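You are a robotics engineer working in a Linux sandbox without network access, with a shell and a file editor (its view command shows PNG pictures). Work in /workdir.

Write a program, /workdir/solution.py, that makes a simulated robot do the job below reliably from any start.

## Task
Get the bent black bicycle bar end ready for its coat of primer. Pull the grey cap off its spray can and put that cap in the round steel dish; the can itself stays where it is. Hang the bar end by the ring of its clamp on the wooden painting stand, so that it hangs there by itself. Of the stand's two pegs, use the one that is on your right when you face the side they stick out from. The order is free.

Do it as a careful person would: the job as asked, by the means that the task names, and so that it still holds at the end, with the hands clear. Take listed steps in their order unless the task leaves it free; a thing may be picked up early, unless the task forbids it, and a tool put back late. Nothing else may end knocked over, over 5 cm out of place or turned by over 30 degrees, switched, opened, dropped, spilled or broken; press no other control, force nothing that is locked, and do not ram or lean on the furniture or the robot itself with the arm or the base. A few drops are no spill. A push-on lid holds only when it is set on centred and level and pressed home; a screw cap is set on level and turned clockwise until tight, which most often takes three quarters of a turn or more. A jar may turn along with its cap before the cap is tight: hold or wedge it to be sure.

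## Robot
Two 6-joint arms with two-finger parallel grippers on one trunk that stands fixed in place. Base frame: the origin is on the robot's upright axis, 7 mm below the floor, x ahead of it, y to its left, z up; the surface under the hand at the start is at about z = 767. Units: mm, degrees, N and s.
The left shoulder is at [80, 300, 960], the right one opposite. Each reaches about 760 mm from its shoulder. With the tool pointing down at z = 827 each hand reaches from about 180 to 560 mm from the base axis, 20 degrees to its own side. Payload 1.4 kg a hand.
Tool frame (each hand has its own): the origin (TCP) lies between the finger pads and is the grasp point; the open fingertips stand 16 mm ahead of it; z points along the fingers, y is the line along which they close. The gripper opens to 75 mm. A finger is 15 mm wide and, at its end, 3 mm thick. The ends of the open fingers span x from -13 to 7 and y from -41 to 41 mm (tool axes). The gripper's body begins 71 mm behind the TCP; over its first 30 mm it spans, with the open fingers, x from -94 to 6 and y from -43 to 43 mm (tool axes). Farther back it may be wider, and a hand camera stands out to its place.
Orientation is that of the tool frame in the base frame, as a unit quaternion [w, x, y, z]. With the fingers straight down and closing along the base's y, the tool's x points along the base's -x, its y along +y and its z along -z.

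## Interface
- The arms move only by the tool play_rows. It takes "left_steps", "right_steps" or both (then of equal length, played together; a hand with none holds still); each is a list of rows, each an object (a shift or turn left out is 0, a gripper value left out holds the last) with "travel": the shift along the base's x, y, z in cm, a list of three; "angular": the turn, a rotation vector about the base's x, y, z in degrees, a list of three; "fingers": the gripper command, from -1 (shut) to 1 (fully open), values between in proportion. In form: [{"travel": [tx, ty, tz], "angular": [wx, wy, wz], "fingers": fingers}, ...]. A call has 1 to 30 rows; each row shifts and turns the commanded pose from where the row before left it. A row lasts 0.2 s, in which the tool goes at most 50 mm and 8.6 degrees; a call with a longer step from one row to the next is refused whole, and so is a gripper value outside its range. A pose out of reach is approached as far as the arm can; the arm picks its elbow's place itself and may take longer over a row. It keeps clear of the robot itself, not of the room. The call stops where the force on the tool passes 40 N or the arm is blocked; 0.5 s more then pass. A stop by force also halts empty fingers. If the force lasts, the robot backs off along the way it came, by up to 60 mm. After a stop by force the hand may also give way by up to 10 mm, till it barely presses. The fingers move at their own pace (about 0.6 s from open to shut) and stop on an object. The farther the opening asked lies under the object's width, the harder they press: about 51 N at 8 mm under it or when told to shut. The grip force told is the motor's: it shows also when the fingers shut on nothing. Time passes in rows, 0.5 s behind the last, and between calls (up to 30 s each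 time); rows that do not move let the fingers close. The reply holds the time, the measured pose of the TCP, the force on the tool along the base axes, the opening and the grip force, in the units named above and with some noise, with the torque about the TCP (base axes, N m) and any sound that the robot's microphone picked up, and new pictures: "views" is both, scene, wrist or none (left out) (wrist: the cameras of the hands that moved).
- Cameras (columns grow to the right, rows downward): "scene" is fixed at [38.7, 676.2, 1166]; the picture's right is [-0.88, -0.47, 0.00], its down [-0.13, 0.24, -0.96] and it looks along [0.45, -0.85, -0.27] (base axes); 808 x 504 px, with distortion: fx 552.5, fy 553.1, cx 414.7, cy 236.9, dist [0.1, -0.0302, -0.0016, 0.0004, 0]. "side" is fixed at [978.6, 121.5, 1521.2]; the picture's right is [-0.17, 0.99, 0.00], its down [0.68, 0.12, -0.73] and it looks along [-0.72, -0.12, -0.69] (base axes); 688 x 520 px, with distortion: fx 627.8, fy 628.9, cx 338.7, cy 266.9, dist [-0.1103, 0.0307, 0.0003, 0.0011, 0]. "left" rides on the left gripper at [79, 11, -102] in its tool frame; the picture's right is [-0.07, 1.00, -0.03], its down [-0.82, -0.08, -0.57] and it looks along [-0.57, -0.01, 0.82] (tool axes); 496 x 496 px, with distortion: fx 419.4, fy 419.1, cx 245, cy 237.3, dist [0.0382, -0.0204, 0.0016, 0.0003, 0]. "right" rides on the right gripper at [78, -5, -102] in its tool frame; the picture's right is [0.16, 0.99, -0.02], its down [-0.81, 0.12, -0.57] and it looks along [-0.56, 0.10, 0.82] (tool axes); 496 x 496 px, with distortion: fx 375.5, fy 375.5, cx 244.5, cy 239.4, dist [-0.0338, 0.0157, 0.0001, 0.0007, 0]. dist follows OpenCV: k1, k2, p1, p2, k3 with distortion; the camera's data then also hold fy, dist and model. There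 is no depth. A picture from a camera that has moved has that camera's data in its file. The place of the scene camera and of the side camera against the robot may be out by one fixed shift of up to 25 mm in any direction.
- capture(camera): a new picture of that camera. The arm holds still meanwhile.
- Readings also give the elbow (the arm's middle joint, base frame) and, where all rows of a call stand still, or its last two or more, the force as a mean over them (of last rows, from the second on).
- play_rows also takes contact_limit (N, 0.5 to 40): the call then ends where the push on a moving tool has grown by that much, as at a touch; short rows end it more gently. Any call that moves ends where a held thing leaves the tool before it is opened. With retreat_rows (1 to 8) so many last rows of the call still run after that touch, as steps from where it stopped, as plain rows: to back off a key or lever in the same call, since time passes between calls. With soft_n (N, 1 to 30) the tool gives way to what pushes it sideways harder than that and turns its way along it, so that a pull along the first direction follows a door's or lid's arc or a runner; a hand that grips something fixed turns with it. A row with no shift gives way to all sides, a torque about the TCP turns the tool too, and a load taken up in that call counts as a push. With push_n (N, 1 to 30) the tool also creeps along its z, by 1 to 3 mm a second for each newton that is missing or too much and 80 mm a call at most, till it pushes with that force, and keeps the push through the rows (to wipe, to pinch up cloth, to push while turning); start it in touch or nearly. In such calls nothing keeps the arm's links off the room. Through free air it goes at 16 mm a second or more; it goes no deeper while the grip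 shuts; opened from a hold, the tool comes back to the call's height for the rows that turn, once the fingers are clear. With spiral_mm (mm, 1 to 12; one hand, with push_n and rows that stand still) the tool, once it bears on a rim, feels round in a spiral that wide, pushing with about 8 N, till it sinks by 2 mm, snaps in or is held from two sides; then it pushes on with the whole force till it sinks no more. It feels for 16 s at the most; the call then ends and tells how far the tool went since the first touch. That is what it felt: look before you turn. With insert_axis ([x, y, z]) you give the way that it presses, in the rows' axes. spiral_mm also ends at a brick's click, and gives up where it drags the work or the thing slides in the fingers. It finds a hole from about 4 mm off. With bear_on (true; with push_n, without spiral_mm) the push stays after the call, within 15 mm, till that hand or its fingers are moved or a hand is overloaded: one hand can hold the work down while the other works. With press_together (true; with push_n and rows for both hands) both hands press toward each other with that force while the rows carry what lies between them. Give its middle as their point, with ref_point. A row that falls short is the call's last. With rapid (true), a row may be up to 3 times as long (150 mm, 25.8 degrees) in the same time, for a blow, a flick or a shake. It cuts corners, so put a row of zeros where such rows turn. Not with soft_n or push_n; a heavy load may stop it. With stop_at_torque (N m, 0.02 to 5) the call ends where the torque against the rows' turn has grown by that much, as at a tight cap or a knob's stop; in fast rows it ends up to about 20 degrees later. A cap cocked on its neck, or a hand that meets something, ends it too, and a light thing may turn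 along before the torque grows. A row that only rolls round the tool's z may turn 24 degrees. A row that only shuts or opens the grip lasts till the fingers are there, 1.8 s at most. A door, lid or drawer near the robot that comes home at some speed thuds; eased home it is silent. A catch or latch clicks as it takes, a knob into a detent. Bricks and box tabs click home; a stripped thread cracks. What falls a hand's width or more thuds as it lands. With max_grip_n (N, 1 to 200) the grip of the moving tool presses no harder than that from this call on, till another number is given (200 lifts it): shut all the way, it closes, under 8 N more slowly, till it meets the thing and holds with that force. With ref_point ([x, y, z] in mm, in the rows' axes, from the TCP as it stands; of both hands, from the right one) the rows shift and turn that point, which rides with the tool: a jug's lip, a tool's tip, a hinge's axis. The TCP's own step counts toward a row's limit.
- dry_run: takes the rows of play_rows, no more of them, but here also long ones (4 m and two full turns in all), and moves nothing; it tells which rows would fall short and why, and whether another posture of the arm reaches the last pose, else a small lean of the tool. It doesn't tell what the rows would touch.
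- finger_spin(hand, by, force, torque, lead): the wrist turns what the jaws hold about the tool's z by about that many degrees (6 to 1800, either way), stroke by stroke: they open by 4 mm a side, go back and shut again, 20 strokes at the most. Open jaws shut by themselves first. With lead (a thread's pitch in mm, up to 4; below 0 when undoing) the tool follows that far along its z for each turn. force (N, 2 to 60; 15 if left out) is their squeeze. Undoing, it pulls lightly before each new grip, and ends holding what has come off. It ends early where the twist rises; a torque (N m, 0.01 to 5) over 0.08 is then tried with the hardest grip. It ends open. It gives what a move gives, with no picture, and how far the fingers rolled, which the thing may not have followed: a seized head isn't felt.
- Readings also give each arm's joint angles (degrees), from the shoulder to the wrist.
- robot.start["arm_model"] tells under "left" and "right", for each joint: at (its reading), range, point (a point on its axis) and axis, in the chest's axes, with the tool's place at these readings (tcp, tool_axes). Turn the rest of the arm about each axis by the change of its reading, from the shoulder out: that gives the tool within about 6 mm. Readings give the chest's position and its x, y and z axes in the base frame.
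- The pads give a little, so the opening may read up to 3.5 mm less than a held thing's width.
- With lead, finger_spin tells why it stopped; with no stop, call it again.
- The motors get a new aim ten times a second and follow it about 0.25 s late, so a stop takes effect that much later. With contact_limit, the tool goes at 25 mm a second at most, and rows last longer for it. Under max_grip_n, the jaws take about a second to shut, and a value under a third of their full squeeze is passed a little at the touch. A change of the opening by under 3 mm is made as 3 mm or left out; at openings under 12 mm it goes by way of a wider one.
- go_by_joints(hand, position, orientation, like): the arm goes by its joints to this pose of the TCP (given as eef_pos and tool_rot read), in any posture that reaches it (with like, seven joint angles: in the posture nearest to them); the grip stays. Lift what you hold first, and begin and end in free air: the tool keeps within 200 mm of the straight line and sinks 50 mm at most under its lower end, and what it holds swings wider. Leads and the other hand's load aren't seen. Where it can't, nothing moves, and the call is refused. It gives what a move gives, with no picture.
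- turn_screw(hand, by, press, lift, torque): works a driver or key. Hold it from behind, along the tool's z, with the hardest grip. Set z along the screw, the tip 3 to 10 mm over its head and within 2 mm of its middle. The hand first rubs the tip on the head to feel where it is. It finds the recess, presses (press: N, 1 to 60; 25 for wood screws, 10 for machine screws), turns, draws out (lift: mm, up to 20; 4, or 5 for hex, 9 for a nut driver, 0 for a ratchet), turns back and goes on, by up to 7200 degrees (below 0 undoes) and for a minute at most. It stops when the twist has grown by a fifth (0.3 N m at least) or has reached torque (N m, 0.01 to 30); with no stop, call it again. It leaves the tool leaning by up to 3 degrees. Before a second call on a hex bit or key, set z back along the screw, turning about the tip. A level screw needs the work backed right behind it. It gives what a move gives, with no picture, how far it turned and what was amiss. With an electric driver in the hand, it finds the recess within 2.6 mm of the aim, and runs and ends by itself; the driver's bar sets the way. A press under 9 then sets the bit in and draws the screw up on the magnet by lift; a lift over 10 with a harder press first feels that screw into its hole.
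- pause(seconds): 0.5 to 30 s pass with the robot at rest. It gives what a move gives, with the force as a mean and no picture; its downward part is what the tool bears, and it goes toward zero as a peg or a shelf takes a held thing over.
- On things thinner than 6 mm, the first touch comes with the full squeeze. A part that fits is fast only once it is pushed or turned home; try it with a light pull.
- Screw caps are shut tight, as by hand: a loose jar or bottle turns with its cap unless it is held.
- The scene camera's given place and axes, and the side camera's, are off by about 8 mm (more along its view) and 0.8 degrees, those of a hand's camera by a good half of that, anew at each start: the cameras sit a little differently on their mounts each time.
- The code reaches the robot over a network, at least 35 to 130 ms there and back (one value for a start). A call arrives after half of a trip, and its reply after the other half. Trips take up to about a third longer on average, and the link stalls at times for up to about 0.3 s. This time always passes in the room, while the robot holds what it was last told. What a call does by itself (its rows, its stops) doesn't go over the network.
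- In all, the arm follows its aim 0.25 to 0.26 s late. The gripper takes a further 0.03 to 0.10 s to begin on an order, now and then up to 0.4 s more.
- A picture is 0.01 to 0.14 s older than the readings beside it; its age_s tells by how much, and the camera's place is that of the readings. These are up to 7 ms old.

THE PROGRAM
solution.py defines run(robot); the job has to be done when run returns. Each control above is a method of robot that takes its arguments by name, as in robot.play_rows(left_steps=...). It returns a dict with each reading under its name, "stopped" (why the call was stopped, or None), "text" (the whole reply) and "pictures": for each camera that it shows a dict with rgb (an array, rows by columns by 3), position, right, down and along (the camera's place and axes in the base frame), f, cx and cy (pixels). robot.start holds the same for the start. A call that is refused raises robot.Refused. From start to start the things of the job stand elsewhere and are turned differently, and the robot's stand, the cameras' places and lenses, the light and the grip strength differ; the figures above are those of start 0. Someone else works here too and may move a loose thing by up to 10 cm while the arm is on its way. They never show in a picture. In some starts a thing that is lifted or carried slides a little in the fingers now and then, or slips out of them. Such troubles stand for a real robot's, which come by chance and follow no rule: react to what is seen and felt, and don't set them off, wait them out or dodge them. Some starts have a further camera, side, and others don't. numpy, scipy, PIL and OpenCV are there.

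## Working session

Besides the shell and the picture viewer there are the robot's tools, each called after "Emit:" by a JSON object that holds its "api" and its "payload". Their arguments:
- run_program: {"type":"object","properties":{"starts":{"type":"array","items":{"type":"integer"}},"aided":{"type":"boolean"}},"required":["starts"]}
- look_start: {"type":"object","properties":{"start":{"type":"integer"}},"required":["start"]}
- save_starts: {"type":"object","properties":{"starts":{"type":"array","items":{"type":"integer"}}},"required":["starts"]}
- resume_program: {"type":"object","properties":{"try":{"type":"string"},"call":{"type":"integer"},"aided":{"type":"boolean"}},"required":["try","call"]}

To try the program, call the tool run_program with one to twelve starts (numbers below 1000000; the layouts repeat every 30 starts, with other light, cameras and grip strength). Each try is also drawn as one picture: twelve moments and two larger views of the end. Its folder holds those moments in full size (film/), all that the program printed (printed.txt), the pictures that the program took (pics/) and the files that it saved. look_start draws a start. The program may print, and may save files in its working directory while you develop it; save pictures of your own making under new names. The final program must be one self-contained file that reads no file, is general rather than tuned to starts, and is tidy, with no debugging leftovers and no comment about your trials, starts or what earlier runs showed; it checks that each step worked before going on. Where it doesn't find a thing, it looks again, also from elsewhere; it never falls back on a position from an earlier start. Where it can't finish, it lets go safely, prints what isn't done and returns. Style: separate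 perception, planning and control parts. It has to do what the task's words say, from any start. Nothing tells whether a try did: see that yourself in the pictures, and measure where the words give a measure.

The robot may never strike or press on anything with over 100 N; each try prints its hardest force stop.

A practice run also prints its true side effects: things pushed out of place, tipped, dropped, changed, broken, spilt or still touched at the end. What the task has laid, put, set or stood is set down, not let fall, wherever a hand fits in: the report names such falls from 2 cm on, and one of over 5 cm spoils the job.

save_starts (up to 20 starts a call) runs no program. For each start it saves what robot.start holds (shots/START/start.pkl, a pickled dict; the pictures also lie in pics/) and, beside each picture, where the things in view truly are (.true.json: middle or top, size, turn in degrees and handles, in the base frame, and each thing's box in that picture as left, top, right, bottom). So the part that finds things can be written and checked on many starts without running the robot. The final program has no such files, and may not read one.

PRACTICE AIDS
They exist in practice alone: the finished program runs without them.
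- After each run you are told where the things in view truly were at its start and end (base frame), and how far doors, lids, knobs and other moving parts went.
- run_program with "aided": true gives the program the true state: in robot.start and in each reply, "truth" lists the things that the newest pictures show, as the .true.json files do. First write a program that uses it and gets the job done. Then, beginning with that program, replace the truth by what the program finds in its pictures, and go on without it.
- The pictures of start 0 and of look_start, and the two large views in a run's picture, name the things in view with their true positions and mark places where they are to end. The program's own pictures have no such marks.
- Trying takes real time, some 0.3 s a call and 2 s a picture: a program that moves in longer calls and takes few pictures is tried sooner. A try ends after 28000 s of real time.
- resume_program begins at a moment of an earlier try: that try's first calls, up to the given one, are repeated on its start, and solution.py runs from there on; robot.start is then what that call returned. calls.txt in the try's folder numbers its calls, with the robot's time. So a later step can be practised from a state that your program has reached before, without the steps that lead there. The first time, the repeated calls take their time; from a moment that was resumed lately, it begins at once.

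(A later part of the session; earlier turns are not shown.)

```bash
cd /workdir && cat src/f_planning.py
```

```text
from e_scene import *

# ======================================================================================
# Planning: free space, routes, and the choice of grips and viewpoints.
# ======================================================================================

BAR_OPENING = 52.0   # the fingers' opening round the bar end's tube on the table
BAR_PARTING = 36.0   # and just before they shut on it, or when they let go of it
RING_BEFORE = -42.0  # the ring's middle along the peg, from its tip, before it is threaded on
RANDOM = np.random.default_rng(0)


class Space:
    """The room in which one arm may move. Fingers and load may touch the table and the target,
    but the fingers not the stand's board."""

    def __init__(self, scene, limb, other=None, target=None, width=FULLY_OPEN, load=None):
        self.scene, self.limb, self.target = scene, limb, target
        self.width, self.load = width, load
        self.things = list(scene.things.values()) + [Thing(TRUNK, np.eye(4))]
        self.other = other  # the other arm's balls

    def gaps(self, angles):
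        tips, hand, upper_arm = self.limb.balls(angles, self.width, self.load)
        whole = np.vstack([tips, hand])
        above = hand if self.target else whole
        gaps = [thing.gap(hand if thing is self.target else whole) for thing in self.things]
        gaps += [(above[:, 2] - above[:, 3]).min() - self.scene.table, self.scene.leeway(tips[0]),
                 gap_between(whole[:len(tips) + len(HAND_BALLS)], upper_arm)]
        if self.target and self.target.shape is STAND:
            gaps.append(2 * Thing(BOARD, self.target.pose).gap(tips[:2 * len(FINGER_BALLS)]) - 5)
        if self.other is not None:
            gaps.append(gap_between(np.vstack([whole, upper_arm]), self.other))
        return np.array(gaps)

    def risk(self, *poses):
        """Near 0 where the poses leave ample room and reach, near 1 where tight, else infinite.
        A posture in which things have gone wrong more than once counts as tight, too."""
        worst = 0.0
        for pose in poses:
            angles = self.limb.angles_for(pose)
            reserve = self.limb.reserve(angles)
            if reserve < 2.0:
                return np.inf
            gaps = self.gaps(angles)
            if gaps.min() < 2.0:
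                return np.inf
            mishaps = (np.abs(self.limb.mishaps - angles).max(axis=1) < 8).sum()
            worst = max(worst, np.exp(-gaps / 12).sum() + np.exp(-reserve / 6) + 0.5 * max(mishaps - 1, 0))
        return worst

    def route(self, goal):
        """Joint angles that lead from where the arm is to the goal pose, or None."""
        ends = [self.limb.angles, self.limb.angles_for(goal)]
        if self.limb.reserve(ends[1]) < 0:
            return None
        end_gaps = [self.gaps(end) for end in ends]
        if end_gaps[1].min() < 0:
            return None

        def is_free(angles, share):
            usual = np.full(len(end_gaps[0]), 35.0 * share)
            usual[len(self.things)] = 70.0  # over the small things that lie on the table
            allowed = np.min([usual] + [gaps - 3 + 1.2 * share * max(length(angles - end) - 4, 0)
                                        for end, gaps in zip(ends, end_gaps)], axis=0)
            return self.limb.reserve(angles) > -1 and (self.gaps(angles) > allowed).all()

        ways = (find_route(*ends, partial(is_free, share=share)) for share in (1.0, 0.7, 0.5, 0.3))
        return next(filter(None, ways), None)

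    def roomier_pose(self):
        """The pose a short shift from where the arm is that leaves it the most room."""
        def crowding(shift):
            way = [self.limb.angles_for(shifted(self.limb.pose, share * shift)) for share in (0.3, 0.6, 1)]
            if min(map(self.limb.reserve, way)) < 0:
                return np.inf
            return sum(np.exp(-self.gaps(angles) / 15).sum() for angles in way)

        return shifted(self.limb.pose, min(grid(30, 15, dimensions=3), key=crowding))


def steps_between(start, end, step):
    return np.linspace(start, end, int(np.abs(end - start).max() / step) + 2)[1:]


def find_route(start, goal, is_free, rounds=800):
    """Grows a random tree from either end till they meet, then cuts the corners."""
    def joins(first, second):
        return all(map(is_free, steps_between(first, second, 2.5)))

    trees = [[[start]], [[goal]]]
    way = [start, goal] if joins(start, goal) else None
    for _ in range(rounds):
        if way:
            break
        own, other = sorted(trees, key=len)
        aim = start + RANDOM.uniform() * (goal - start) + RANDOM.normal(0, [20, 30, 30, 30, 20, 20])
        branch = min(own, key=lambda nodes: length(nodes[-1] - aim))
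        stride = unit(aim - branch[-1]) * RANDOM.uniform(5, 25)
        free = list(itertools.takewhile(is_free, steps_between(branch[-1], branch[-1] + stride, 2.5)))
        if free:
            own.append(branch + free[-1:])
            nearest = min(other, key=lambda nodes: length(nodes[-1] - free[-1]))
            if joins(free[-1], nearest[-1]):
                way = (own[-1] + nearest[::-1])[::1 if own is trees[0] else -1]
    if not way:
        return None
    for _ in range(2):
        nodes = [way[0]] + [node for pair in zip(way, way[1:]) for node in steps_between(*pair, 8.0)]
        way, at = [nodes[-1]], len(nodes) - 1
        while at:
            at = next(k for k in range(at) if k == at - 1 or joins(nodes[at], nodes[k]))
            way.append(nodes[at])
    return way[1:]


def cheapest(options):
    """The plan of the (cost, plan) pair that costs least, or None if none is feasible."""
    cost, plan = min(options, key=lambda option: option[0], default=(np.inf, None))
    return plan if cost < np.inf else None


def outward(limb, point):
    return heading(point - limb.base)


@dataclass
class Grip:
    """A tool pose in a thing's frame, and the shift in that frame from which it is approached."""
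    pose: np.ndarray
    approach: np.ndarray

    def on(self, thing, away=0.0):
        return thing.pose @ shifted(self.pose, self.approach * away)


def can_holds(scene, limb, can):
    """Nearly level grips round the can's body, with their costs."""
    space = Space(scene, limb, target=can)
    for turn, (tilt, height), rise in itertools.product(
            range(-60, 61, 15), ((78, 107), (84, 119), (90, 131)), (0, 50)):
        azimuth = outward(limb, can.middle) + turn - heading(can.pose[:, 0])
        grip = Grip(make_pose(Z * height, tool_axes(azimuth, tilt)), Z * rise - 62 * bearing(azimuth))
        yield space.risk(grip.on(can, 1), grip.on(can)) + abs(turn) / 400 + rise / 500, grip


def cap_grips(scene, limb, thing, seat, dish, relay_cost):
    """Grips from above, with their costs, on a cap whose middle is at seat in a thing's frame.
    Instead of reaching the dish, the arm may leave that to the other one at relay_cost."""
    space, axes = Space(scene, limb, target=thing), thing.pose[:3, :3]
    for turn, tilt in itertools.product(range(-60, 61, 15), (15, 25, 35, 45)):
        _, closing, pointing = (axes.T @ tool_axes(outward(limb, thing.middle) + turn, tilt)).T
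        across = unit(np.cross(pointing, Z))
        across *= np.copysign(1, across @ closing)
        grip = Grip(make_pose(seat + 6 * axes[2], square_axes(np.cross(across, pointing), across, pointing)),
                    62 * unit(axes[2] - across * (across @ axes[2])))
        cost = space.risk(grip.on(thing, 1), grip.on(thing)) + abs(turn) / 400 + tilt / 300 + abs(across @ axes[2])
        if cost < np.inf:
            load = Thing(CAP, inverse(grip.pose) @ make_pose(seat))
            placing = min(cost for cost, _ in dish_places(scene, limb, dish, load, grip.on(thing)))
            yield cost + min(placing, relay_cost), grip


def dish_places(scene, limb, dish, load, tool):
    """Tool poses, with their costs, that put the cap in the dish much as it lies with the tool at this pose.
    To stretch its reach, the arm may set the cap down a little tilted and short of the middle."""
    space = Space(scene, limb, target=dish, load=load)
    resting = scene.levelled("cap", Thing(CAP, tool @ load.pose))
    middle = apply(dish.pose, Z * (DISH_FLOOR + resting[2, 3] - scene.table))
    axes = (resting @ inverse(load.pose))[:3, :3]
    for turn, stretch in [(turn, 0) for turn in range(-90, 91, 15)] + [(0, 7), (0, 14)]:
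        turned = rotation(Z * (outward(limb, middle) + turn + 90 - heading(axes[:, 1]))) @ axes @ rotation(-Y * stretch)
        pose = make_pose(middle + stretch * (Z / 2 - bearing(outward(limb, middle))) - turned @ origin(load.pose), turned)
        yield space.risk(shifted(pose, Z * 110), pose) + abs(turn) / 500 + stretch / 20, pose


def plan_uncapping(scene, limbs, can, dish):
    """Which arm holds the can and how, and which takes the cap and how."""
    def with_bulk(limb, options, stages):
        return [(cost, grip, np.vstack([part for away in stages for part in limb.balls(
            limb.angles_for(grip.on(can, away)), FULLY_OPEN if len(stages) > 1 else 65.0)]))
                for cost, grip in options if cost < np.inf]

    plans = []
    for holder, taker in itertools.permutations(limbs):
        takes = cap_grips(scene, taker, can, Z * CAP_SEAT, dish, 1.0)
        for (hold_cost, hold, hold_bulk), (take_cost, take, take_bulk) in itertools.product(
                with_bulk(holder, can_holds(scene, holder, can), [0]), with_bulk(taker, takes, [0, 0.4])):
            gap = gap_between(hold_bulk, take_bulk)
            if gap > 2:
                plans.append((hold_cost + take_cost + 2 * np.exp(-gap / 10), (holder, hold, taker, take)))
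    return cheapest(plans)


def plan_loose_cap(scene, limbs, cap, dish):
    """Which arm takes up the cap where it lies, and how."""
    return cheapest((cost, (limb, grip)) for limb in limbs
                    for cost, grip in cap_grips(scene, limb, cap, np.zeros(3), dish, 3.0))


def plan_relay(scene, limb, other, dish):
    """A place for the held cap from which the other arm can take it to the dish."""
    places = sorted(putting_places(scene, limb, "cap"),
                    key=lambda option: option[0] + length(option[1].middle - other.base - X * 300) / 300)
    return cheapest((cost + taking, place) for cost, place in places[:15]
                    for taking, _ in cap_grips(scene, other, place, np.zeros(3), dish, np.inf))


@dataclass
class Hanging:
    """How the bar end goes on the right peg, with its bend pointing away from the board."""
    threading: float     # its swing out of the plumb while the ring is threaded on
    parting: float       # its swing when it is let go
    twist: float         # its turn about the tube, within the ring's play
    depth: float         # how far from the peg's tip the ring's middle is left
    leaving: np.ndarray  # the shift in the tool frame by which the open hand leaves

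    def tool(self, stand, load, depth, swing=None):
        return ring_on_peg(stand, depth, self.threading if swing is None else swing, self.twist) @ inverse(load.pose)

    def tools(self, stand, load):
        """The tool's poses from before the peg to clear of the bar end."""
        parting = self.tool(stand, load, self.depth, self.parting)
        return [*(self.tool(stand, load, depth) for depth in (RING_BEFORE, 0, self.depth)),
                self.tool(stand, load, self.depth, (self.threading + self.parting) / 2),
                parting, parting @ make_pose(self.leaving)]


def plan_hanging(scene, limb, stand, load, limit=np.inf):
    """The cost and the plan for hanging the bar end as it lies in the hand, if under the limit."""
    loaded, emptied = (Space(scene, limb, target=stand, width=BAR_PARTING, load=held) for held in (load, None))

    @cache
    def risk(depth, swing, twist, shift=None):
        tool = ring_on_peg(stand, depth, swing, twist) @ inverse(load.pose)
        return emptied.risk(tool @ make_pose(shift)) if shift else loaded.risk(tool)

    best = np.inf, None
    for twist, depth, parting in itertools.product((0, -8, 8), (45, 54, 34), range(0, 61, 10)):
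        drawback = abs(twist) / 60 + max(45 - depth, 0) / 90 + (parting / 70) ** 2
        turning = 0.0
        for swing in range(parting, 101, 10):
            allowed = min(limit, best[0]) - drawback - (swing - parting) / 400
            turning = max(turning, risk(depth, swing, twist)) if allowed > 0 else np.inf
            if turning >= allowed:
                break
            entry = max(risk(at, swing, twist) for at in (RING_BEFORE, -15, 15, depth))
            leaving, shift = min((risk(depth, parting, twist, shift), shift)
                                 for shift in ((0, 0, -45), (30, 0, -38), (-25, 0, -42)))
            total = max(entry, turning, leaving) + entry / 2
            if total < allowed:
                best = (total + drawback + (swing - parting) / 400,
                        Hanging(swing, parting, twist, depth, np.array(shift)))
    return best


def bar_grips(bar, leans, tilts):
    """Grips from above across the tube of the lying bar end, with what speaks against each."""
    face = rotation(X * (0 if bar.pose[2, 2] > 0 else 180))
    table = apply(bar.pose, BAR_LINE)[:, 2].min() - TUBE_RADIUS - 0.5
    fingers = np.vstack(both_fingers(FINGER_OUTLINE, 2 * TUBE_RADIUS))
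    sites = [(BAR_CORNER + 50 * bearing(-BAR_BEND), -bearing(-BAR_BEND)), (X * 74, -X), (X * 48, -X)]
    for sense, lean, (site, ringward), tilt in itertools.product((1, -1), leans, sites, tilts):
        axes = rotation(ringward * lean) @ face @ tool_axes(heading(face @ ringward * sense), tilt)
        lowest = apply(bar.pose @ make_pose(site, axes), fingers)[:, 2].min() - table
        raised = site + rotation(ringward * lean) @ face @ Z * max(4.0, -lowest)
        yield abs(tilt - 10) / 300 + abs(lean) / 100 + (sense < 0) * 0.3, Grip(make_pose(raised, axes), face @ Z * 70)


def plan_passing(scene, giver, taker, load, stand):
    """The giver's pose, and the taker's grip on the upper face, for passing the bar end from hand to hand."""
    def crowding(spot):
        room = min(thing.gap(np.r_[spot, 90][None]) for thing in scene.things.values() if thing.shape is not BAR)
        return np.exp(-room / 40) + length(spot - [400, 0, scene.table]) / 400

    grips = [(drawback + min(plan_hanging(scene, taker, stand, Thing(BAR, inverse(grip.pose)), 0.8)[0], 0.8),
              replace(grip, pose=shifted(grip.pose, -4 * unit(grip.approach))))
             for drawback, grip in bar_grips(Thing(BAR, np.eye(4)), (0, -16, 16), (14, 28, 0, -12))]
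    spots = sorted(grid(90, 60, dimensions=3) + [400, 0, scene.table + 250], key=crowding)[:3]
    inward, least, plan = -np.sign(giver.base[1]), np.inf, None
    for spot, turn, tilt, roll in itertools.product(spots, (45, 30, 60), (90, 75, 60), (0, -30, 30, -60, 60)):
        pose = make_pose(spot, tool_axes(outward(giver, spot) + inward * turn, tilt, roll))
        offering = crowding(spot) + Space(scene, giver, load=load).risk(pose, pose @ make_pose(-Z * 60))
        if offering < least:
            bulk = np.vstack(giver.balls(giver.angles_for(pose), BAR_OPENING)) + [0, 0, 0, 12]
            space, bar = Space(scene, taker, bulk, width=BAR_OPENING), Thing(BAR, pose @ load.pose)
            for drawback, grip in grips:
                cost = offering + drawback
                if cost < least and (cost := cost + space.risk(grip.on(bar), grip.on(bar, 1))) < least:
                    least, plan = cost, (pose, grip)
    return plan


def resting_places(scene, thing):
    """A lying thing as it could lie elsewhere on the table, each with a cost for the clutter there."""
    others = [other for other in scene.things.values() if other is not thing]
    for spot, turn in itertools.product(scene.spots, range(-120, 121, 30)):
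        pose = nudged(thing.pose, thing.shape.middle, np.r_[(spot - thing.middle) * [1, 1, 0], Z * turn])
        balls = moved_balls(pose, thing.shape.balls)
        if all(other.gap(balls) > 25 for other in others):
            clutter = (cdist(scene.clutter[:, :2], balls[:, :2]) < balls[:, 3] + 12).any(axis=1).sum()
            if clutter < 25:
                yield clutter / 60, Thing(thing.shape, pose)


def putting_places(scene, limb, name):
    """The places on the table, with their costs, at which the arm can lay down what it holds."""
    downward = make_pose(origin(limb.pose), tool_axes(outward(limb, origin(limb.pose)), 20))
    held = Thing(limb.load.shape, downward @ limb.load.pose)
    space = Space(scene, limb, target=held)
    for clutter, place in resting_places(scene, Thing(held.shape, scene.levelled(name, held))):
        tool = place.pose @ inverse(limb.load.pose)
        yield clutter + space.risk(tool, shifted(tool, Z * 60)) + length(place.middle - held.middle) / 2000, place


def plan_bar(scene, limbs, bar, stand, detour_cost):
    """The arm and the grip for the bar end and, if it is better first laid down elsewhere
    to be taken anew, that place. If it lies upside down, the grip is one for passing it to the other hand."""
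    def picking_risk(limb, grip, place):
        space = Space(scene, limb, target=bar, width=BAR_OPENING)
        return space.risk(grip.on(place), grip.on(place, 1))

    def hanging_cost(limb, grip, limit):
        return plan_hanging(scene, limb, stand, Thing(BAR, inverse(grip.pose)), limit)[0]

    def rated(leans, tilts):
        return [(drawback, picking_risk(limb, grip, bar), limb, grip)
                for (drawback, grip), limb in itertools.product(bar_grips(bar, leans, tilts), limbs)]

    def feasible(options):
        return sorted((option for option in options if option[1] < np.inf), key=lambda option: sum(option[:2]))

    options = rated((0, -16, 16), (14, 28, 0, 40, -12, -25))
    starts = feasible(options) or feasible(rated((0, -14, 14, -28, 28), (0, 15, 30, 45, 60)))
    if bar.pose[2, 2] < 0:
        return next(((limb, grip, None) for _, _, limb, grip in starts[:8] if plan_passing(
            scene, limb, limbs[limb is limbs[0]], Thing(BAR, inverse(grip.pose)), stand)), None)
    least, plan = 10.0, None
    for drawback, risk, limb, grip in starts:
        cost = drawback + risk + hanging_cost(limb, grip, least - drawback - risk)
        if cost < least:
            least, plan = cost, (limb, grip, None)
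    finishes = [(detour_cost + drawback + hanging_cost(limb, grip, least - detour_cost - drawback), limb, grip)
                for drawback, _, limb, grip in options]
    finishes = sorted((finish for finish in finishes if finish[0] < least), key=lambda finish: finish[0])
    for clutter, place in resting_places(scene, bar) if finishes else ():
        finish = clutter + min((cost + picking_risk(limb, grip, place) for cost, limb, grip in finishes[:30]
                                if clutter + cost < least), default=np.inf)
        for drawback, risk, limb, grip in starts[:12] if finish < least else ():
            cost = finish + (drawback + risk + picking_risk(limb, grip, place)) / 2
            if cost < least:
                least, plan = cost, (limb, grip, place)
    return plan


@dataclass
class Viewpoint:
    cost: float
    pose: np.ndarray
    sight: np.ndarray  # from the camera to what it looks at


def viewpoints(scene, limb, other, points, distance, screens):
    """Tool poses from which the hand's camera sees the points below its fingers, the best first."""
    space, target, found = Space(scene, limb, other), np.mean(points, axis=0), []
    removes = (0.85, 1, 1.2, 1.45, 1.7, 2)
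    for turn, tilt, remove in itertools.product(range(-75, 76, 15), range(-15, 91, 12), removes):
        axes = tool_axes(outward(limb, target) + turn, tilt)
        sight = axes @ rotation(-Y * 22) @ Z * distance * remove
        pose = make_pose(target - sight - axes @ origin(limb.mount), axes)
        risk = space.risk(pose)
        if risk < 0.5 and space.gaps(limb.angles_for(pose))[len(space.things)] > 80:
            found.append(Viewpoint(3 * risk + abs(remove - 1) + abs(turn) / 250
                                   + 3 * np.mean(screens(target - sight, points)), pose, sight))
    return sorted(found, key=lambda viewpoint: viewpoint.cost)


def plan_inspection(scene, limb, other, thing, earlier_eyes):
    """A tool pose from which to look at a thing, if possible from another side than earlier."""
    def screens(eye, points):
        return np.any([screen.hides(eye, points) for screen in scene.things.values()
                       if length(screen.middle - thing.middle) > 30] + [balls_hide(other, eye, points)], axis=0)

    def staleness(sight):
        return sum(sight @ unit(thing.middle - eye) > 0.95 for eye in earlier_eyes)

    points = apply(thing.pose, [origin(solid.pose) for solid in thing.shape.solids])
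    return cheapest((found.cost + abs(unit(found.sight)[2] + 0.75) + staleness(unit(found.sight)), found.pose)
                    for found in viewpoints(scene, limb, other, points, 480 if thing.shape is STAND else 380, screens))


def plan_watching(scene, limb, holder, stand, hanging):
    """Two tool poses from which the free hand sees, from different sides, the ring and the peg."""
    poses = hanging.tools(stand, holder.load)
    hand = holder.bulk(*poses[:2], with_load=False) + [0, 0, 0, 4]
    peg = stand.pose @ RIGHT_PEG

    def screens(eye, points):
        return np.any([thing.hides(eye, points, -7) for thing in scene.things.values()]
                      + [balls_hide(hand, eye, points)], axis=0)

    def doubt(*pair):
        sights = [viewpoint.sight @ peg[:3, :3] for viewpoint in pair]
        knowledge = sum((np.eye(3) - 0.98 * np.outer(unit(sight), unit(sight))) * (240 / length(sight)) ** 2
                        for sight in sights)
        return np.sqrt(np.diag(np.linalg.inv(knowledge)) @ [1, 0.2, 1])

    points = apply(peg, np.outer([RING_BEFORE - 10, RING_BEFORE + 10, -15, 0, 20], Y))
    found = viewpoints(scene, limb, holder.bulk(*poses) + [0, 0, 0, 20], points, 240, screens)
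    return cheapest((first.cost + 1.2 * second.cost + 0.7 * doubt(first, second), (first.pose, second.pose))
                    for second, first in itertools.combinations(found[:70], 2))
```

```bash
cd /workdir && cat src/g_control.py; sed -n 1,250p src/h_job.py
```

```text
from f_planning import *

# ======================================================================================
# Control: moving the soft arms by their readings.
# ======================================================================================


class Setback(Exception):
    """A step has not worked out."""


class LoadAmiss(Setback):
    """A held thing has to be laid down and taken anew."""


class Arm(Limb):
    """Drives one arm. Its joints are springs with friction, so they are aimed past their goal."""

    STIFFNESS = np.radians([80, 80, 80, 10, 10, 10])       # N m per degree
    SLACK = np.array([0.16, 0.1, 0.09, 0.14, 0.22, 0.24])  # degrees by which an unloaded joint trails
    FRICTION = 0.07                                        # the share of its torque that a joint loses
    MOST_ROWS = 30

    def __init__(self, robot, hand):
        super().__init__(robot.start["arm_model"][hand], np.array(robot.start["chest position"]))
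        self.robot, self.hand, self.partner = robot, hand, None
        self.read(robot.start)
        self.mount = inverse(self.pose) @ camera_pose(robot.start["pictures"][hand])
        self.aim = self.angles     # the joint angles that the motors were last told
        self.adrift = False        # whether a stop has left that aim uncertain
        self.sag = np.zeros(6)     # by how much the joints have lately fallen short
        self.trend = np.zeros(6)   # the way, -1 to 1, in which each joint was last going
        self.opening = FULLY_OPEN  # what the fingers were last opened to
        self.way_out = []          # the poses by which the hand gets clear of what it is working on
        self.lost = None           # what has slipped from the fingers, where it was last
        self.heard = ""            # the sounds during the last call

    def read(self, reply):
        axes = Rotation.from_quat(np.roll(reply[f"{self.hand}_tool_rot"], -1)).as_matrix()
        self.angles = self.solve(make_pose(reply[f"{self.hand}_eef_pos"], axes))
        if self.angles is None:
            self.angles = np.array(reply[f"{self.hand}_joint angles"])[self.JOINTS]
        self.width, self.heard = reply[f"{self.hand}_gripper_width"], str(reply.get("heard", ""))

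    def rows(self, aims):
        poses = [self.forward(aim)[2] for aim in [self.aim, *aims]]
        return [{"travel": (shift / 10).tolist(), "angular": turn.tolist()}
                for shift, turn in map(difference, poses, poses[1:])]

    def play(self, aims, partner_aims=None, fingers=None, **options):
        """Makes one call, with a row for each aim, and checks that it ran to its end."""
        moves = {self: aims} if partner_aims is None else {self: aims, self.partner: partner_aims}
        steps = {f"{arm.hand}_steps": arm.rows(way) for arm, way in moves.items()}
        if fingers is not None:
            steps[f"{self.hand}_steps"][0]["fingers"] = fingers
        try:
            reply = self.robot.play_rows(**steps, **options)
        except self.robot.Refused as refusal:
            raise Setback(f"a move of the {self.hand} arm was refused: {refusal}") from refusal
        self.read(reply)
        self.partner.read(reply)
        trouble = reply["stopped"] or next((key for key in reply if "out of reach" in key), None)
        for arm, way in moves.items():
            passed = np.vstack([np.linspace(*pair, 20) for pair in zip([arm.aim, *way], way)])
            arm.aim = passed[length(passed - arm.angles).argmin() if trouble else -1]
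            arm.adrift = arm.adrift or bool(trouble)
            if trouble and "measured" in trouble:
                arm.aim = arm.angles
        for arm in (self, self.partner):
            if arm.load and arm.width < 12:
                arm.lost, arm.load = Thing(arm.load.shape, arm.pose @ arm.load.pose), None
                arm.way_out = arm.way_out and [arm.pose @ make_pose(-Z * 45)]
                raise Setback(f"the {arm.hand} hand lost what it held")
        if trouble:
            raise Setback(f"the {self.hand} arm did not finish a move: {trouble}")
        return reply

    def paced(self, path, pace):
        """Aims, one for each row, along a path of joint angles: pace mm apart, closer at its ends."""
        poses = [self.forward(node)[2] for node in path]
        spans = np.abs(np.diff(path, axis=0)).max(axis=1) + 1e-6
        strides = spans / [max(length(shift) / pace, length(turn) / min(pace / 4, 5.5), span / 6)
                           for (shift, turn), span in zip(map(difference, poses, poses[1:]), spans)]
        marks, at, aims = np.r_[0, np.cumsum(spans)], 0.0, []
        while at < marks[-1]:
            ahead = strides[(marks[1:] > at) & (marks[:-1] < at + 6)]
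            at += min(ahead.min(), 0.15 + 0.6 * at, 0.08 + 0.35 * (marks[-1] - at))
            aims.append(np.array([np.interp(at, marks, joint) for joint in path.T]))
        return aims

    def allowance(self, angles):
        """How far past these angles the joints have to be aimed, against friction and the load's weight."""
        slack = self.SLACK + self.FRICTION * np.abs(self.own_torques(angles)) / self.STIFFNESS
        carrying = self.load and self.load.shape is BAR
        lift = self.torques(angles, Z * BAR_WEIGHT, self.load.middle) / self.STIFFNESS if carrying else 0
        return self.sag + lift + slack * self.trend

    def glide(self, way, pace):
        """Goes through these joint angles, and learns from where it ends how the arm sags."""
        path, before = [self.aim], self.angles
        for node in np.vstack([steps_between(*pair, 0.5) for pair in zip([self.angles, *way], way)]):
            self.trend = np.clip(self.trend + (node - before) / 0.15, -1, 1)
            path.append(np.clip(node + self.allowance(node), *(self.limits + [0.5, -0.5]).T))
            before = node
        aims = self.paced(np.array(path), pace) + path[-1:]
        for rows in np.array_split(aims, np.ceil(len(aims) / self.MOST_ROWS)):
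            self.play(list(rows))
        shortfall = np.clip(way[-1] - self.angles, -3, 3)
        if self.adrift:
            self.aim, self.adrift = self.aim - shortfall, False
        else:
            self.sag = np.clip(self.sag + 0.6 * shortfall, -2.5, 2.5)

    def move(self, *poses, pace=12.0):
        """Takes the tool through the poses along straight lines."""
        way = [self.angles_for(pose) for pair in zip([self.pose, *poses], poses)
               for pose in interpolate(*pair, 8.0, 3.0)]
        if min(map(self.reserve, way)) < min(0.0, self.reserve(self.angles) - 1):
            raise Setback(f"a pose is out of the {self.hand} arm's reach")
        self.glide(way, pace)

    def miss(self, pose, point=np.zeros(3)):
        """How a point of the tool frame lies from where it would be at the pose."""
        return apply(self.pose, point) - apply(pose, point)

    def settle(self, pose, point=np.zeros(3), tolerance=1.3):
        """Moves to the pose and corrects till a point of the tool frame is in its place."""
        for allowed in np.linspace(tolerance, tolerance + 1.2, 6):
            self.move(pose, pace=8.0)
            if not allowed < length(self.miss(pose, point)) < 15:
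                break
        if length(self.miss(pose, point)) > 6:
            raise Setback(f"something holds the {self.hand} hand back")

    def nudge(self, pose):
        """Moves slowly to a pose at which the hand may touch something, and so learns no sag from it."""
        sag = self.sag
        self.move(pose, pace=3.0)
        self.sag = sag

    def set_down(self, pose):
        """Lowers the hand to the pose and on till it, or its load, is felt to rest. Tells whether it does."""
        for depth in (5, 10, 15):
            self.nudge(shifted(pose, -Z * depth))
            if self.miss(pose)[2] + depth > 3.5:
                self.trend = np.zeros(6)
                self.glide([self.angles], 3.0)
                return True
        return False

    def straining(self, force, angles):
        """The aim at which the arm, held at these angles, exerts a force at the TCP."""
        return angles + self.sag + self.torques(angles, force) / self.STIFFNESS

    def relax(self):
        """Stops straining."""
        self.play(list(steps_between(self.aim, self.straining(-Z * 0.5, self.angles), 3.0)))

    def open(self, width=FULLY_OPEN):
        self.load, self.opening = None, width
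        if abs(self.width - width) > 3:
            self.play([self.aim] * 4, fingers=2 * width / FULLY_OPEN - 1)

    def close(self, force, width):
        """Shuts the fingers and tells whether they hold something of about that width."""
        self.play([self.aim] * 7, fingers=-1, max_grip_n=force)
        return self.holds(width)

    def holds(self, width):
        return 0.75 * width < self.width < width + 5

    def take_up(self, thing):
        """Notes that the hand holds a thing, which the fingers have centred between them."""
        load = Thing(thing.shape, inverse(self.pose) @ thing.pose)
        self.load = Thing(thing.shape, shifted(load.pose, -Y * gripped_axis(load)[0][1]))

    def withdraw(self):
        """Gets clear of what the hand is working on, and lets go of it unless it is carried."""
        way_out, self.way_out = self.way_out, []
        if not self.load:
            self.open(self.opening)
        if way_out:
            self.move(*way_out, pace=8.0)

    def picture(self):
        return self.robot.capture(camera=self.hand)["pictures"][self.hand]
from g_control import *

# ======================================================================================
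# The job.
# ======================================================================================

ATTEMPTS = 6
CAN_SQUEEZE, CAP_SQUEEZE, LOOSE_CAP_SQUEEZE, BAR_SQUEEZE = 45, 32, 16, 200  # N
HARDEST_PULL = 38       # N
SHALLOWEST_GRIP = 14.0  # the held tube's axis, along the fingers from the TCP

# The left hand's lookouts (x, y, z, azimuth, tilt); the right hand's are their mirror images.
LOOKOUTS = [(260, 290, 1040, 35, 16), (270, 175, 1035, 28, 14), (300, 170, 1070, -15, 30),
            (240, 140, 1060, -55, 22), (245, 390, 1035, -12, 15)]
FURTHER_LOOKOUTS = [(240, 440, 1035, 55, 14), (290, 380, 1070, 32, 18), (330, 330, 1100, 3, 28),
                    (290, 130, 1040, -38, 9), (235, 110, 1060, -78, 26), (300, 240, 1050, -12, 12)]
PARKING = (280, 370, 1060, 15, 15)


def lookout(arm, x, y, z, azimuth, tilt):
    side = np.sign(arm.base[1])
    return make_pose([x, side * y, z], tool_axes(side * azimuth, tilt))


class Worker:
    """Both arms and the scene: safe travel, and looking for things."""

    def __init__(self, robot):
        self.robot, self.scene = robot, Scene()
        self.things = self.scene.things
        left, right = self.arms = [Arm(robot, hand) for hand in HANDS]
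        left.partner, right.partner = right, left

    def space(self, arm):
        return Space(self.scene, arm, arm.partner.bulk(), width=arm.width, load=arm.load)

    def travel(self, arm, pose):
        way = self.space(arm).route(pose)
        if way is None:
            raise Setback(f"there is no free way for the {arm.hand} arm")
        arm.glide(way, 22.0 if arm.load or len(way) > 1 else 35.0)

    def park(self, arm):
        pose = lookout(arm, *PARKING)
        if length(arm.miss(pose)) > 20:
            self.travel(arm, pose)

    def rise(self, arm, height):
        """Lifts the tool straight up to a height, tilting it outward only as far as its reach needs."""
        start, poses, tilt = arm.pose, [], 0.0
        axis = np.cross(bearing(outward(arm, origin(start))), Z)
        for lift in np.arange(15.0, height - start[2, 3] + 15, 15.0):
            for tilt in np.arange(tilt, 45.0, 2.0):
                pose = nudged(start, np.zeros(3), np.r_[Z * lift, axis * tilt])
                if arm.reserve(arm.angles_for(pose)) > 3:
                    poses.append(pose)
                    break
        if poses:
            arm.move(*poses, pace=25.0)

    def view(self, arm):
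        view = HandView(arm.picture(), arm, arm.angles, arm.width)
        view.screens = [*self.things.values(),
                        *(Thing(each.load.shape, each.pose @ each.load.pose) for each in self.arms if each.load)]
        view.balls = np.vstack(arm.partner.balls(arm.partner.angles, arm.partner.width))
        return view

    def view_from(self, arm, pose):
        self.travel(arm, pose)
        arm.open()
        return self.view(arm)

    def follow_load(self, arm):
        """Sees how the load lies in the hand, and gives that view."""
        view = self.view(arm)
        if not track_load(view, arm.load):
            raise LoadAmiss(f"what the {arm.hand} hand holds does not show")
        return view

    def glance(self, arm, name):
        """Corrects a thing's pose from where the arm is; it must not have moved much."""
        before = self.things[name].middle
        if not self.scene.update(self.view(arm), name):
            raise Setback(f"the {name} does not show where it was")
        if length(self.things[name].middle - before) > 20:
            raise Setback(f"the {name} has moved")

    def inspect(self, name, arms):
        """Takes a good look at a thing with one of these arms. If it is gone, seeks it till two pictures agree."""
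        last, tried = self.things.get(name), []
        expected = last or Thing(self.scene.kind(name).shape, make_pose(np.r_[WORK_MIDDLE, 0]))
        for view in itertools.chain(self.close_views(name, last, arms, []) if last else [], self.wide_views(arms)):
            for match in self.scene.sightings(view, name, expected.pose, WORK_HALF)[:3]:
                if any(agree(match, other, 25) for other in tried):
                    continue
                tried.append(match)
                if length(match.middle - expected.middle) > 20:
                    match = self.confirm(name, match, arms, 0.64)
                elif match.support < SURE:
                    match = self.confirm(name, match, arms, 0.53)
                if match:
                    self.things.setdefault(name, expected).pose = match.pose
                    self.scene.refresh(match.view)
                    return expected
        raise Setback(f"the {name} is not to be found")

    def confirm(self, name, match, arms, support):
        """A match from another side that bears this one out, with that mean support, or None."""
        for view in itertools.islice(self.close_views(name, match, arms, [match.view.eye]), 2):
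            for other in self.scene.sightings(view, name, match.pose, 60):
                if length(other.middle - match.middle) < 40 and other.support + match.support > 2 * support:
                    return other
        return None

    def close_views(self, name, thing, arms, eyes):
        """Views of where a thing should be, then of the table there, each from a new side."""
        for pose, arm in itertools.product((thing.pose, self.scene.levelled(name, thing)), arms):
            if arm.partner in arms:
                self.park(arm.partner)
            post = plan_inspection(self.scene, arm, arm.partner.bulk(), Thing(thing.shape, pose), eyes)
            if post is not None:
                view = self.view_from(arm, post)
                eyes.append(view.eye)
                yield view

    def wide_views(self, arms):
        for arm, place in itertools.product(arms, LOOKOUTS + FURTHER_LOOKOUTS):
            if arm.partner in arms:
                self.park(arm.partner)
            if self.space(arm).risk(lookout(arm, *place)) < 0.6:
                yield self.view_from(arm, lookout(arm, *place))

    def loaded_arm(self):
        return next((arm for arm in self.arms if arm.load), None)

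    def take(self, arm, name, grip, opening, squeeze, width):
        """Picks a thing up from the table."""
        thing = self.things[name]
        self.park(arm.partner)
        self.travel(arm, grip.on(thing, 1))
        arm.settle(grip.on(thing, 1), tolerance=3.0)
        self.glance(arm, name)
        arm.open(opening)
        arm.way_out = [grip.on(thing, 1)]
        arm.settle(grip.on(thing, 0.4), tolerance=2.0)
        self.glance(arm, name)
        arm.settle(grip.on(thing, 0.15), tolerance=2.0)
        arm.nudge(grip.on(thing))
        if thing.shape is BAR:
            arm.open(BAR_PARTING)
            arm.set_down(grip.on(thing))
        if not arm.close(squeeze, width):
            raise Setback(f"the fingers missed the {name}")
        arm.take_up(self.things.pop(name))
        arm.withdraw()
        self.follow_load(arm)

    def lay_down(self, arm, name, place):
        """Takes the load to a place, sets it down there and lets go."""
        self.travel(arm, shifted(place, Z * 60) @ inverse(arm.load.pose))
        track_load(self.view(arm), arm.load)
        pose = place @ inverse(arm.load.pose)
        arm.way_out = [shifted(pose, Z * 65)]
        arm.settle(shifted(pose, Z * 12), tolerance=2.5)
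        if not arm.set_down(pose):
            raise Setback(f"the {name} met nothing to rest on")
        self.things[name] = Thing(arm.load.shape, arm.pose @ arm.load.pose)
        arm.load, arm.way_out = None, [shifted(arm.pose, Z * 65)]
        arm.withdraw()

    def get_clear(self, name):
        """Withdraws and parks both hands, the upper one first, and notes where the named thing has fallen."""
        arms = sorted(self.arms, key=lambda arm: -arm.pose[2, 3])
        for arm in arms:
            arm.mishaps = np.vstack([arm.mishaps, arm.angles])
            with suppress(Setback):
                arm.withdraw()
            if arm.lost:
                self.scene.drop(name, arm.lost)
                arm.lost = None
        for arm in 3 * arms:
            try:
                self.park(arm)
            except Setback:
                with suppress(Setback):
                    arm.move(self.space(arm).roomier_pose(), pace=8.0)

    def empty_hands(self, name):
        """Lays the named thing on the table if it is still held."""
        arm = self.loaded_arm()
        place = arm and cheapest(putting_places(self.scene, arm, name))
        if place:
            with suppress(Setback):
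                self.lay_down(arm, name, place.pose)
            self.get_clear(name)


class Step:
    """A part of the job. Its attempt returns once it is seen to have worked, or raises a Setback."""
    goal, name = "", ""  # what it is to achieve, and the thing that it carries

    def __init__(self, worker):
        self.worker, self.scene, self.things = worker, worker.scene, worker.things


class SurveyStep(Step):
    """Finds the things and the table, and calibrates both arms on them."""
    goal = "finding the things"

    def attempt(self):
        worker, views = self.worker, []
        for arm in worker.arms:
            worker.rise(arm, 1030)
            arm.open()
            worker.park(arm)
        for places in (LOOKOUTS, FURTHER_LOOKOUTS):
            views += [view for arm in worker.arms for view in self.look_round(arm, places)]
            self.scene.survey(views)
            if {*CAN_NAMES, "dish", "stand", "bar end"} <= self.things.keys():
                break
        if "stand" not in self.things:
            raise Setback("the stand is not to be seen")

    def look_round(self, arm, places):
        """Looks from the lookouts; from the first pictures it learns how the camera sits and sees."""
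        shots = []
        for place in places:
            self.worker.travel(arm, lookout(arm, *place))
            shots.append((arm.picture(), arm.angles))
        self.worker.park(arm)
        if arm.table_colour is None:
            arm.mount = calibrate_mount([picture for picture, _ in shots], arm.mount)
        views = [HandView(picture, arm, angles, FULLY_OPEN) for picture, angles in shots]
        arm.table_colour = np.median(np.vstack([view.table_colours() for view in views]), axis=0)
        return views


class CapStep(Step):
    """Pulls the grey cap off its can and puts it in the dish."""
    goal, name = "putting the grey cap in the dish", "cap"
    squeeze = CAP_SQUEEZE

    def attempt(self):
        arm = self.worker.loaded_arm()
        if not arm and "cap" in self.things:
            if self.is_done(self.worker.arms[::-1]):
                return
            arm = self.pick_up()
        arm = arm or self.uncap()
        self.worker.park(arm.partner)
```

```bash
cd /workdir && sed -n 251,560p src/h_job.py
```

```text
        self.worker.follow_load(arm)
        if self.dish_pose(arm) is None:
            arm = self.hand_over(arm)
        self.put_in_dish(arm)
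        if not self.is_done([arm, arm.partner]):
            raise Setback("the cap is not in the dish")

    def is_done(self, arms):
        cap = self.worker.inspect("cap", arms)
        offset = cap.middle - origin(self.worker.inspect("dish", arms).pose)
        return length(offset[:2]) < 45 and offset[2] < 58

    def uncap(self):
        worker = self.worker
        if "dish" not in self.things:
            worker.inspect("dish", worker.arms[::-1])
        can = worker.inspect("grey can", worker.arms)
        plan = plan_uncapping(self.scene, worker.arms, can, self.things["dish"])
        if not plan:
            raise Setback("the hands cannot both get at the grey can")
        holder, hold, taker, take = plan
        worker.park(taker)
        self.reach_round(holder, hold, can)
        if not holder.close(CAN_SQUEEZE, 2 * CAN_WALL.radius):
            raise Setback("the fingers missed the can")
        self.reach_round(taker, take, can)
        if not taker.close(self.squeeze, 2 * CAP_RADIUS):
            raise Setback("the fingers missed the cap")
        seat = can.pose @ make_pose(Z * CAP_SEAT)
        in_hand = inverse(taker.pose) @ seat
        if not self.pull(holder, taker):
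            self.squeeze += 8
            raise Setback("the cap does not come off")
        can.shape = BARE_CAN
        if not taker.holds(2 * CAP_RADIUS):
            self.things["cap"] = Thing(CAP, seat)
            raise Setback("the cap slipped from the fingers")
        taker.take_up(Thing(CAP, taker.pose @ in_hand))
        taker.withdraw()
        holder.withdraw()
        return taker

    def reach_round(self, arm, grip, can):
        """Brings the open fingers round the can or its cap, steering by the hand's camera."""
        self.worker.travel(arm, grip.on(can, 1))
        arm.open()
        for away in (1, 0.65):
            arm.settle(grip.on(can, away), tolerance=2.5)
            self.worker.glance(arm, "grey can")
            arm.way_out = [grip.on(can, 1)]
        arm.settle(grip.on(can, 0.65), tolerance=1.0)
        arm.move(grip.on(can), pace=5.0)
        if length(arm.miss(grip.on(can))) > 3:
            arm.settle(grip.on(can), tolerance=3.0)

    def pull(self, holder, taker):
        """Pulls the cap up ever harder, with the can pressed down as hard. Tells whether it came off."""
        held, taken, start = holder.angles, taker.angles, taker.pose[2, 3] - holder.pose[2, 3]

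        def is_off():
            risen = taker.pose[2, 3] - holder.pose[2, 3] - start
            return "pop" in taker.heard or risen > 25 and taker.holds(2 * CAP_RADIUS)

        with suppress(Setback):
            for force in np.arange(2.0, HARDEST_PULL, 1.5):
                taker.play([taker.straining(Z * force, taken)] * 2, [holder.straining(-Z * force, held)] * 2)
                if is_off() or not taker.holds(2 * CAP_RADIUS):
                    break
        came_off = is_off()
        if not came_off:
            taker.relax()
        holder.relax()
        return came_off

    def pick_up(self):
        """Takes up the cap where it has come to lie."""
        plan = plan_loose_cap(self.scene, self.worker.arms, self.things["cap"], self.things["dish"])
        if not plan:
            raise Setback("the cap lies out of reach")
        arm, grip = plan
        self.worker.take(arm, "cap", grip, FULLY_OPEN, LOOSE_CAP_SQUEEZE, 2 * CAP_RADIUS)
        return arm

    def hand_over(self, arm):
        """Passes the cap to the other hand by way of the table."""
        place = plan_relay(self.scene, arm, arm.partner, self.things["dish"])
        if not place:
            raise Setback("the dish is out of reach")
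        self.worker.lay_down(arm, "cap", place.pose)
        self.worker.park(arm)
        self.worker.inspect("cap", [arm.partner, arm])
        return self.pick_up()

    def put_in_dish(self, arm):
        def target():
            pose = self.dish_pose(arm)
            if pose is None:
                raise Setback(f"the dish is out of the {arm.hand} arm's reach")
            return pose

        worker, dish = self.worker, self.things["dish"]
        for height in (110, 60):
            before = dish.middle
            worker.travel(arm, shifted(target(), Z * height))
            if not self.scene.update(worker.follow_load(arm), "dish") or length(dish.middle - before) > 9:
                worker.inspect("dish", [arm.partner])
                worker.park(arm.partner)
        worker.lay_down(arm, "cap", target() @ arm.load.pose)

    def dish_pose(self, arm):
        return cheapest(dish_places(self.scene, arm, self.things["dish"], arm.load, arm.pose))


class BarStep(Step):
    """Hangs the bar end by its ring on the stand's right peg."""
    goal, name = "hanging the bar end on the right peg", "bar end"
    detour_cost = 0.35

    def attempt(self):
        worker = self.worker
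        arm = worker.loaded_arm()
        if arm:
            worker.inspect("stand", [arm.partner])
        elif self.is_done(worker.arms[::-1]):
            return
        arm = arm or self.pick_up()
        if arm.load.pose[2, 2] > 0:
            arm = self.turn_over(arm)
        self.hang(arm)
        if not self.is_done([arm.partner, arm]):
            raise Setback("the bar end does not hang on the peg")

    def ring_offset(self):
        """Where the ring was last known to be, in the peg's frame."""
        return apply(inverse(self.things["stand"].pose @ RIGHT_PEG), origin(self.things["bar end"].pose))

    def is_done(self, arms):
        """Whether the bar end, if it has left the hand at the peg, is seen to hang there by itself."""
        if not {"stand", "bar end"} <= self.things.keys() or length(self.ring_offset() - Y * 40) > 55:
            return False
        for arm in arms:
            self.worker.park(arm)
        self.worker.robot.pause(seconds=5)
        self.worker.inspect("stand", arms)
        self.worker.inspect("bar end", arms)
        across, depth, height = self.ring_offset()
        return np.hypot(across, height) < 20 and depth > 0

    def pick_up(self):
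        """Takes the bar end so that it can be hung, first laying it down elsewhere if need be."""
        worker = self.worker
        stand = worker.inspect("stand", worker.arms[::-1])
        arms = worker.arms
        for _ in range(4):
            bar = worker.inspect("bar end", arms)
            plan = plan_bar(self.scene, worker.arms, bar, stand, self.detour_cost)
            if not plan:
                break
            arm, grip, place = plan
            worker.take(arm, "bar end", grip, BAR_OPENING, BAR_SQUEEZE, 2 * TUBE_RADIUS)
            if not place:
                return arm
            worker.lay_down(arm, "bar end", place.pose)
            self.detour_cost += 0.6
            arms = [arm, arm.partner]
        raise Setback("no grip on the bar end lets it reach the peg")

    def turn_over(self, giver):
        """Passes a bar end that lay upside down to the other hand, which takes it from its upper face."""
        worker, taker = self.worker, giver.partner
        plan = plan_passing(self.scene, giver, taker, giver.load, self.things["stand"])
        if not plan:
            raise LoadAmiss("the hands find no room to pass the bar end")
        pose, grip = plan
        worker.park(taker)
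        worker.travel(giver, pose)
        worker.follow_load(giver)
        bar = Thing(BAR, giver.pose @ giver.load.pose)
        match = track(worker.view_from(taker, grip.on(bar, 1)), bar, IN_HAND)
        if match.support > SURE:
            bar.pose = match.pose
        taker.open(BAR_OPENING)
        taker.way_out = [grip.on(bar, 1)]
        for away in (0.5, 0):
            taker.settle(grip.on(bar, away), tolerance=2.5)
        if not taker.close(BAR_SQUEEZE, 2 * TUBE_RADIUS):
            raise Setback("the fingers missed the bar end")
        taker.take_up(bar)
        taker.way_out, giver.load, giver.way_out = [], None, [giver.pose @ make_pose(-Z * 60)]
        giver.withdraw()
        worker.park(giver)
        worker.park(taker)
        worker.follow_load(taker)
        return taker

    def plan(self, arm):
        if gripped_axis(arm.load)[0][2] > SHALLOWEST_GRIP:
            raise LoadAmiss("the bar end has slid to the fingertips")
        hanging = plan_hanging(self.scene, arm, self.things["stand"], arm.load)[1]
        if not hanging:
            raise LoadAmiss("the bar end cannot be hung as it lies in the hand")
        return hanging

    def hang(self, arm):
        worker, stand = self.worker, self.things["stand"]
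        view = next(worker.close_views("stand", stand, [arm.partner], []), None)
        if view:
            self.scene.refresh(view)
        worker.park(arm.partner)
        for _ in range(3):
            hanging, ring = self.plan(arm), origin(arm.load.pose)
            worker.travel(arm, hanging.tool(stand, arm.load, RING_BEFORE))
            worker.follow_load(arm)
            if length(origin(arm.load.pose) - ring) < 8:
                break
        posts = plan_watching(self.scene, arm.partner, arm, stand, hanging)
        if not posts:
            raise LoadAmiss("the free hand cannot get a view of the peg")
        self.line_up(arm, hanging, posts)
        self.thread(arm, hanging, posts)
        worker.park(arm.partner)
        self.let_go(arm, hanging)

    def line_up(self, arm, hanging, posts):
        """Brings the ring just before the peg's tip, till it is seen to lie round the peg's axis."""
        def go(depth):
            arm.settle(hanging.tool(self.things["stand"], arm.load, depth), origin(arm.load.pose))

        go(RING_BEFORE)
        self.measure(arm, posts)
        go(RING_BEFORE + 8)
        for allowed in (2.5, 3.0, 3.5, 4.0):
            go(-RING_HALF - 8)
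            if self.measure(arm, posts)[0] < allowed:
                return
        raise Setback("the ring does not come in line with the peg")

    def thread(self, arm, hanging, posts):
        """Slides the ring along the peg, watching that it goes freely."""
        stand = self.things["stand"]
        for depths in ([-RING_HALF - 4, -RING_HALF, -2], [RING_HALF + 4, hanging.depth]):
            arm.way_out = [hanging.tool(stand, arm.load, RING_BEFORE)]
            for depth in depths:
                pose = hanging.tool(stand, arm.load, depth)
                arm.move(pose, pace=4.0)
                if length(arm.miss(pose, origin(arm.load.pose))) > 8:
                    raise Setback("the ring does not slide along the peg")
            aside, reached = self.measure(arm, posts)
            if aside > PEG_PLAY + 5 or reached < depths[-1] - 8:
                raise Setback("the ring has missed the peg")

    def let_go(self, arm, hanging):
        """Turns the bar end towards the plumb, lowers its ring onto the peg and leaves it there."""
        def tool(swing):
            return hanging.tool(self.things["stand"], arm.load, hanging.depth, swing)

        for swing in np.arange(hanging.threading - 10, hanging.parting - 1, -10):
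            arm.way_out.insert(0, tool(swing + 10))
            arm.move(tool(swing), pace=8.0)
        arm.nudge(shifted(tool(hanging.parting), -Z * PEG_PLAY))
        self.things["bar end"] = Thing(BAR, ring_on_peg(self.things["stand"], hanging.depth, 0))
        arm.load, arm.way_out = None, [arm.pose @ make_pose(hanging.leaving)]
        arm.withdraw()

    def measure(self, arm, posts):
        """Looks from the other hand's posts how far the ring is from the peg's axis, and how far along it."""
        worker, stand, watcher, views = self.worker, self.things["stand"], arm.partner, []
        for post in sorted(posts, key=lambda post: length(watcher.miss(post))):
            if length(watcher.miss(post)) > 15:
                worker.travel(watcher, post)
            views.append(worker.view(watcher))
        if not relate_ring_to_peg(worker.follow_load(arm), views, arm.load, stand):
            raise Setback("ring and peg do not show")
        ring = apply(inverse(stand.pose @ RIGHT_PEG) @ arm.pose, origin(arm.load.pose))
        return length(ring[[0, 2]]), ring[1]


def carry_out(worker, step):
    """Attempts a step till it has worked, getting clear after each setback. Tells whether it has."""
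    for _ in range(ATTEMPTS):
        try:
            step.attempt()
            return True
        except Setback as setback:
            print(f"Setback in {step.goal}: {setback}.")
            worker.get_clear(step.name)
            if isinstance(setback, LoadAmiss):
                worker.empty_hands(step.name)
    worker.empty_hands(step.name)
    return False


def run(robot):
    worker = Worker(robot)
    steps = [CapStep(worker), BarStep(worker)]
    surveyed = carry_out(worker, SurveyStep(worker))
    undone = [step.goal for step in steps if not (surveyed and not worker.loaded_arm() and carry_out(worker, step))]
    for arm in worker.arms:
        with suppress(Setback):
            worker.park(arm)
    print("Not done: " + "; ".join(undone) + "." if undone else "The job is done.")
```

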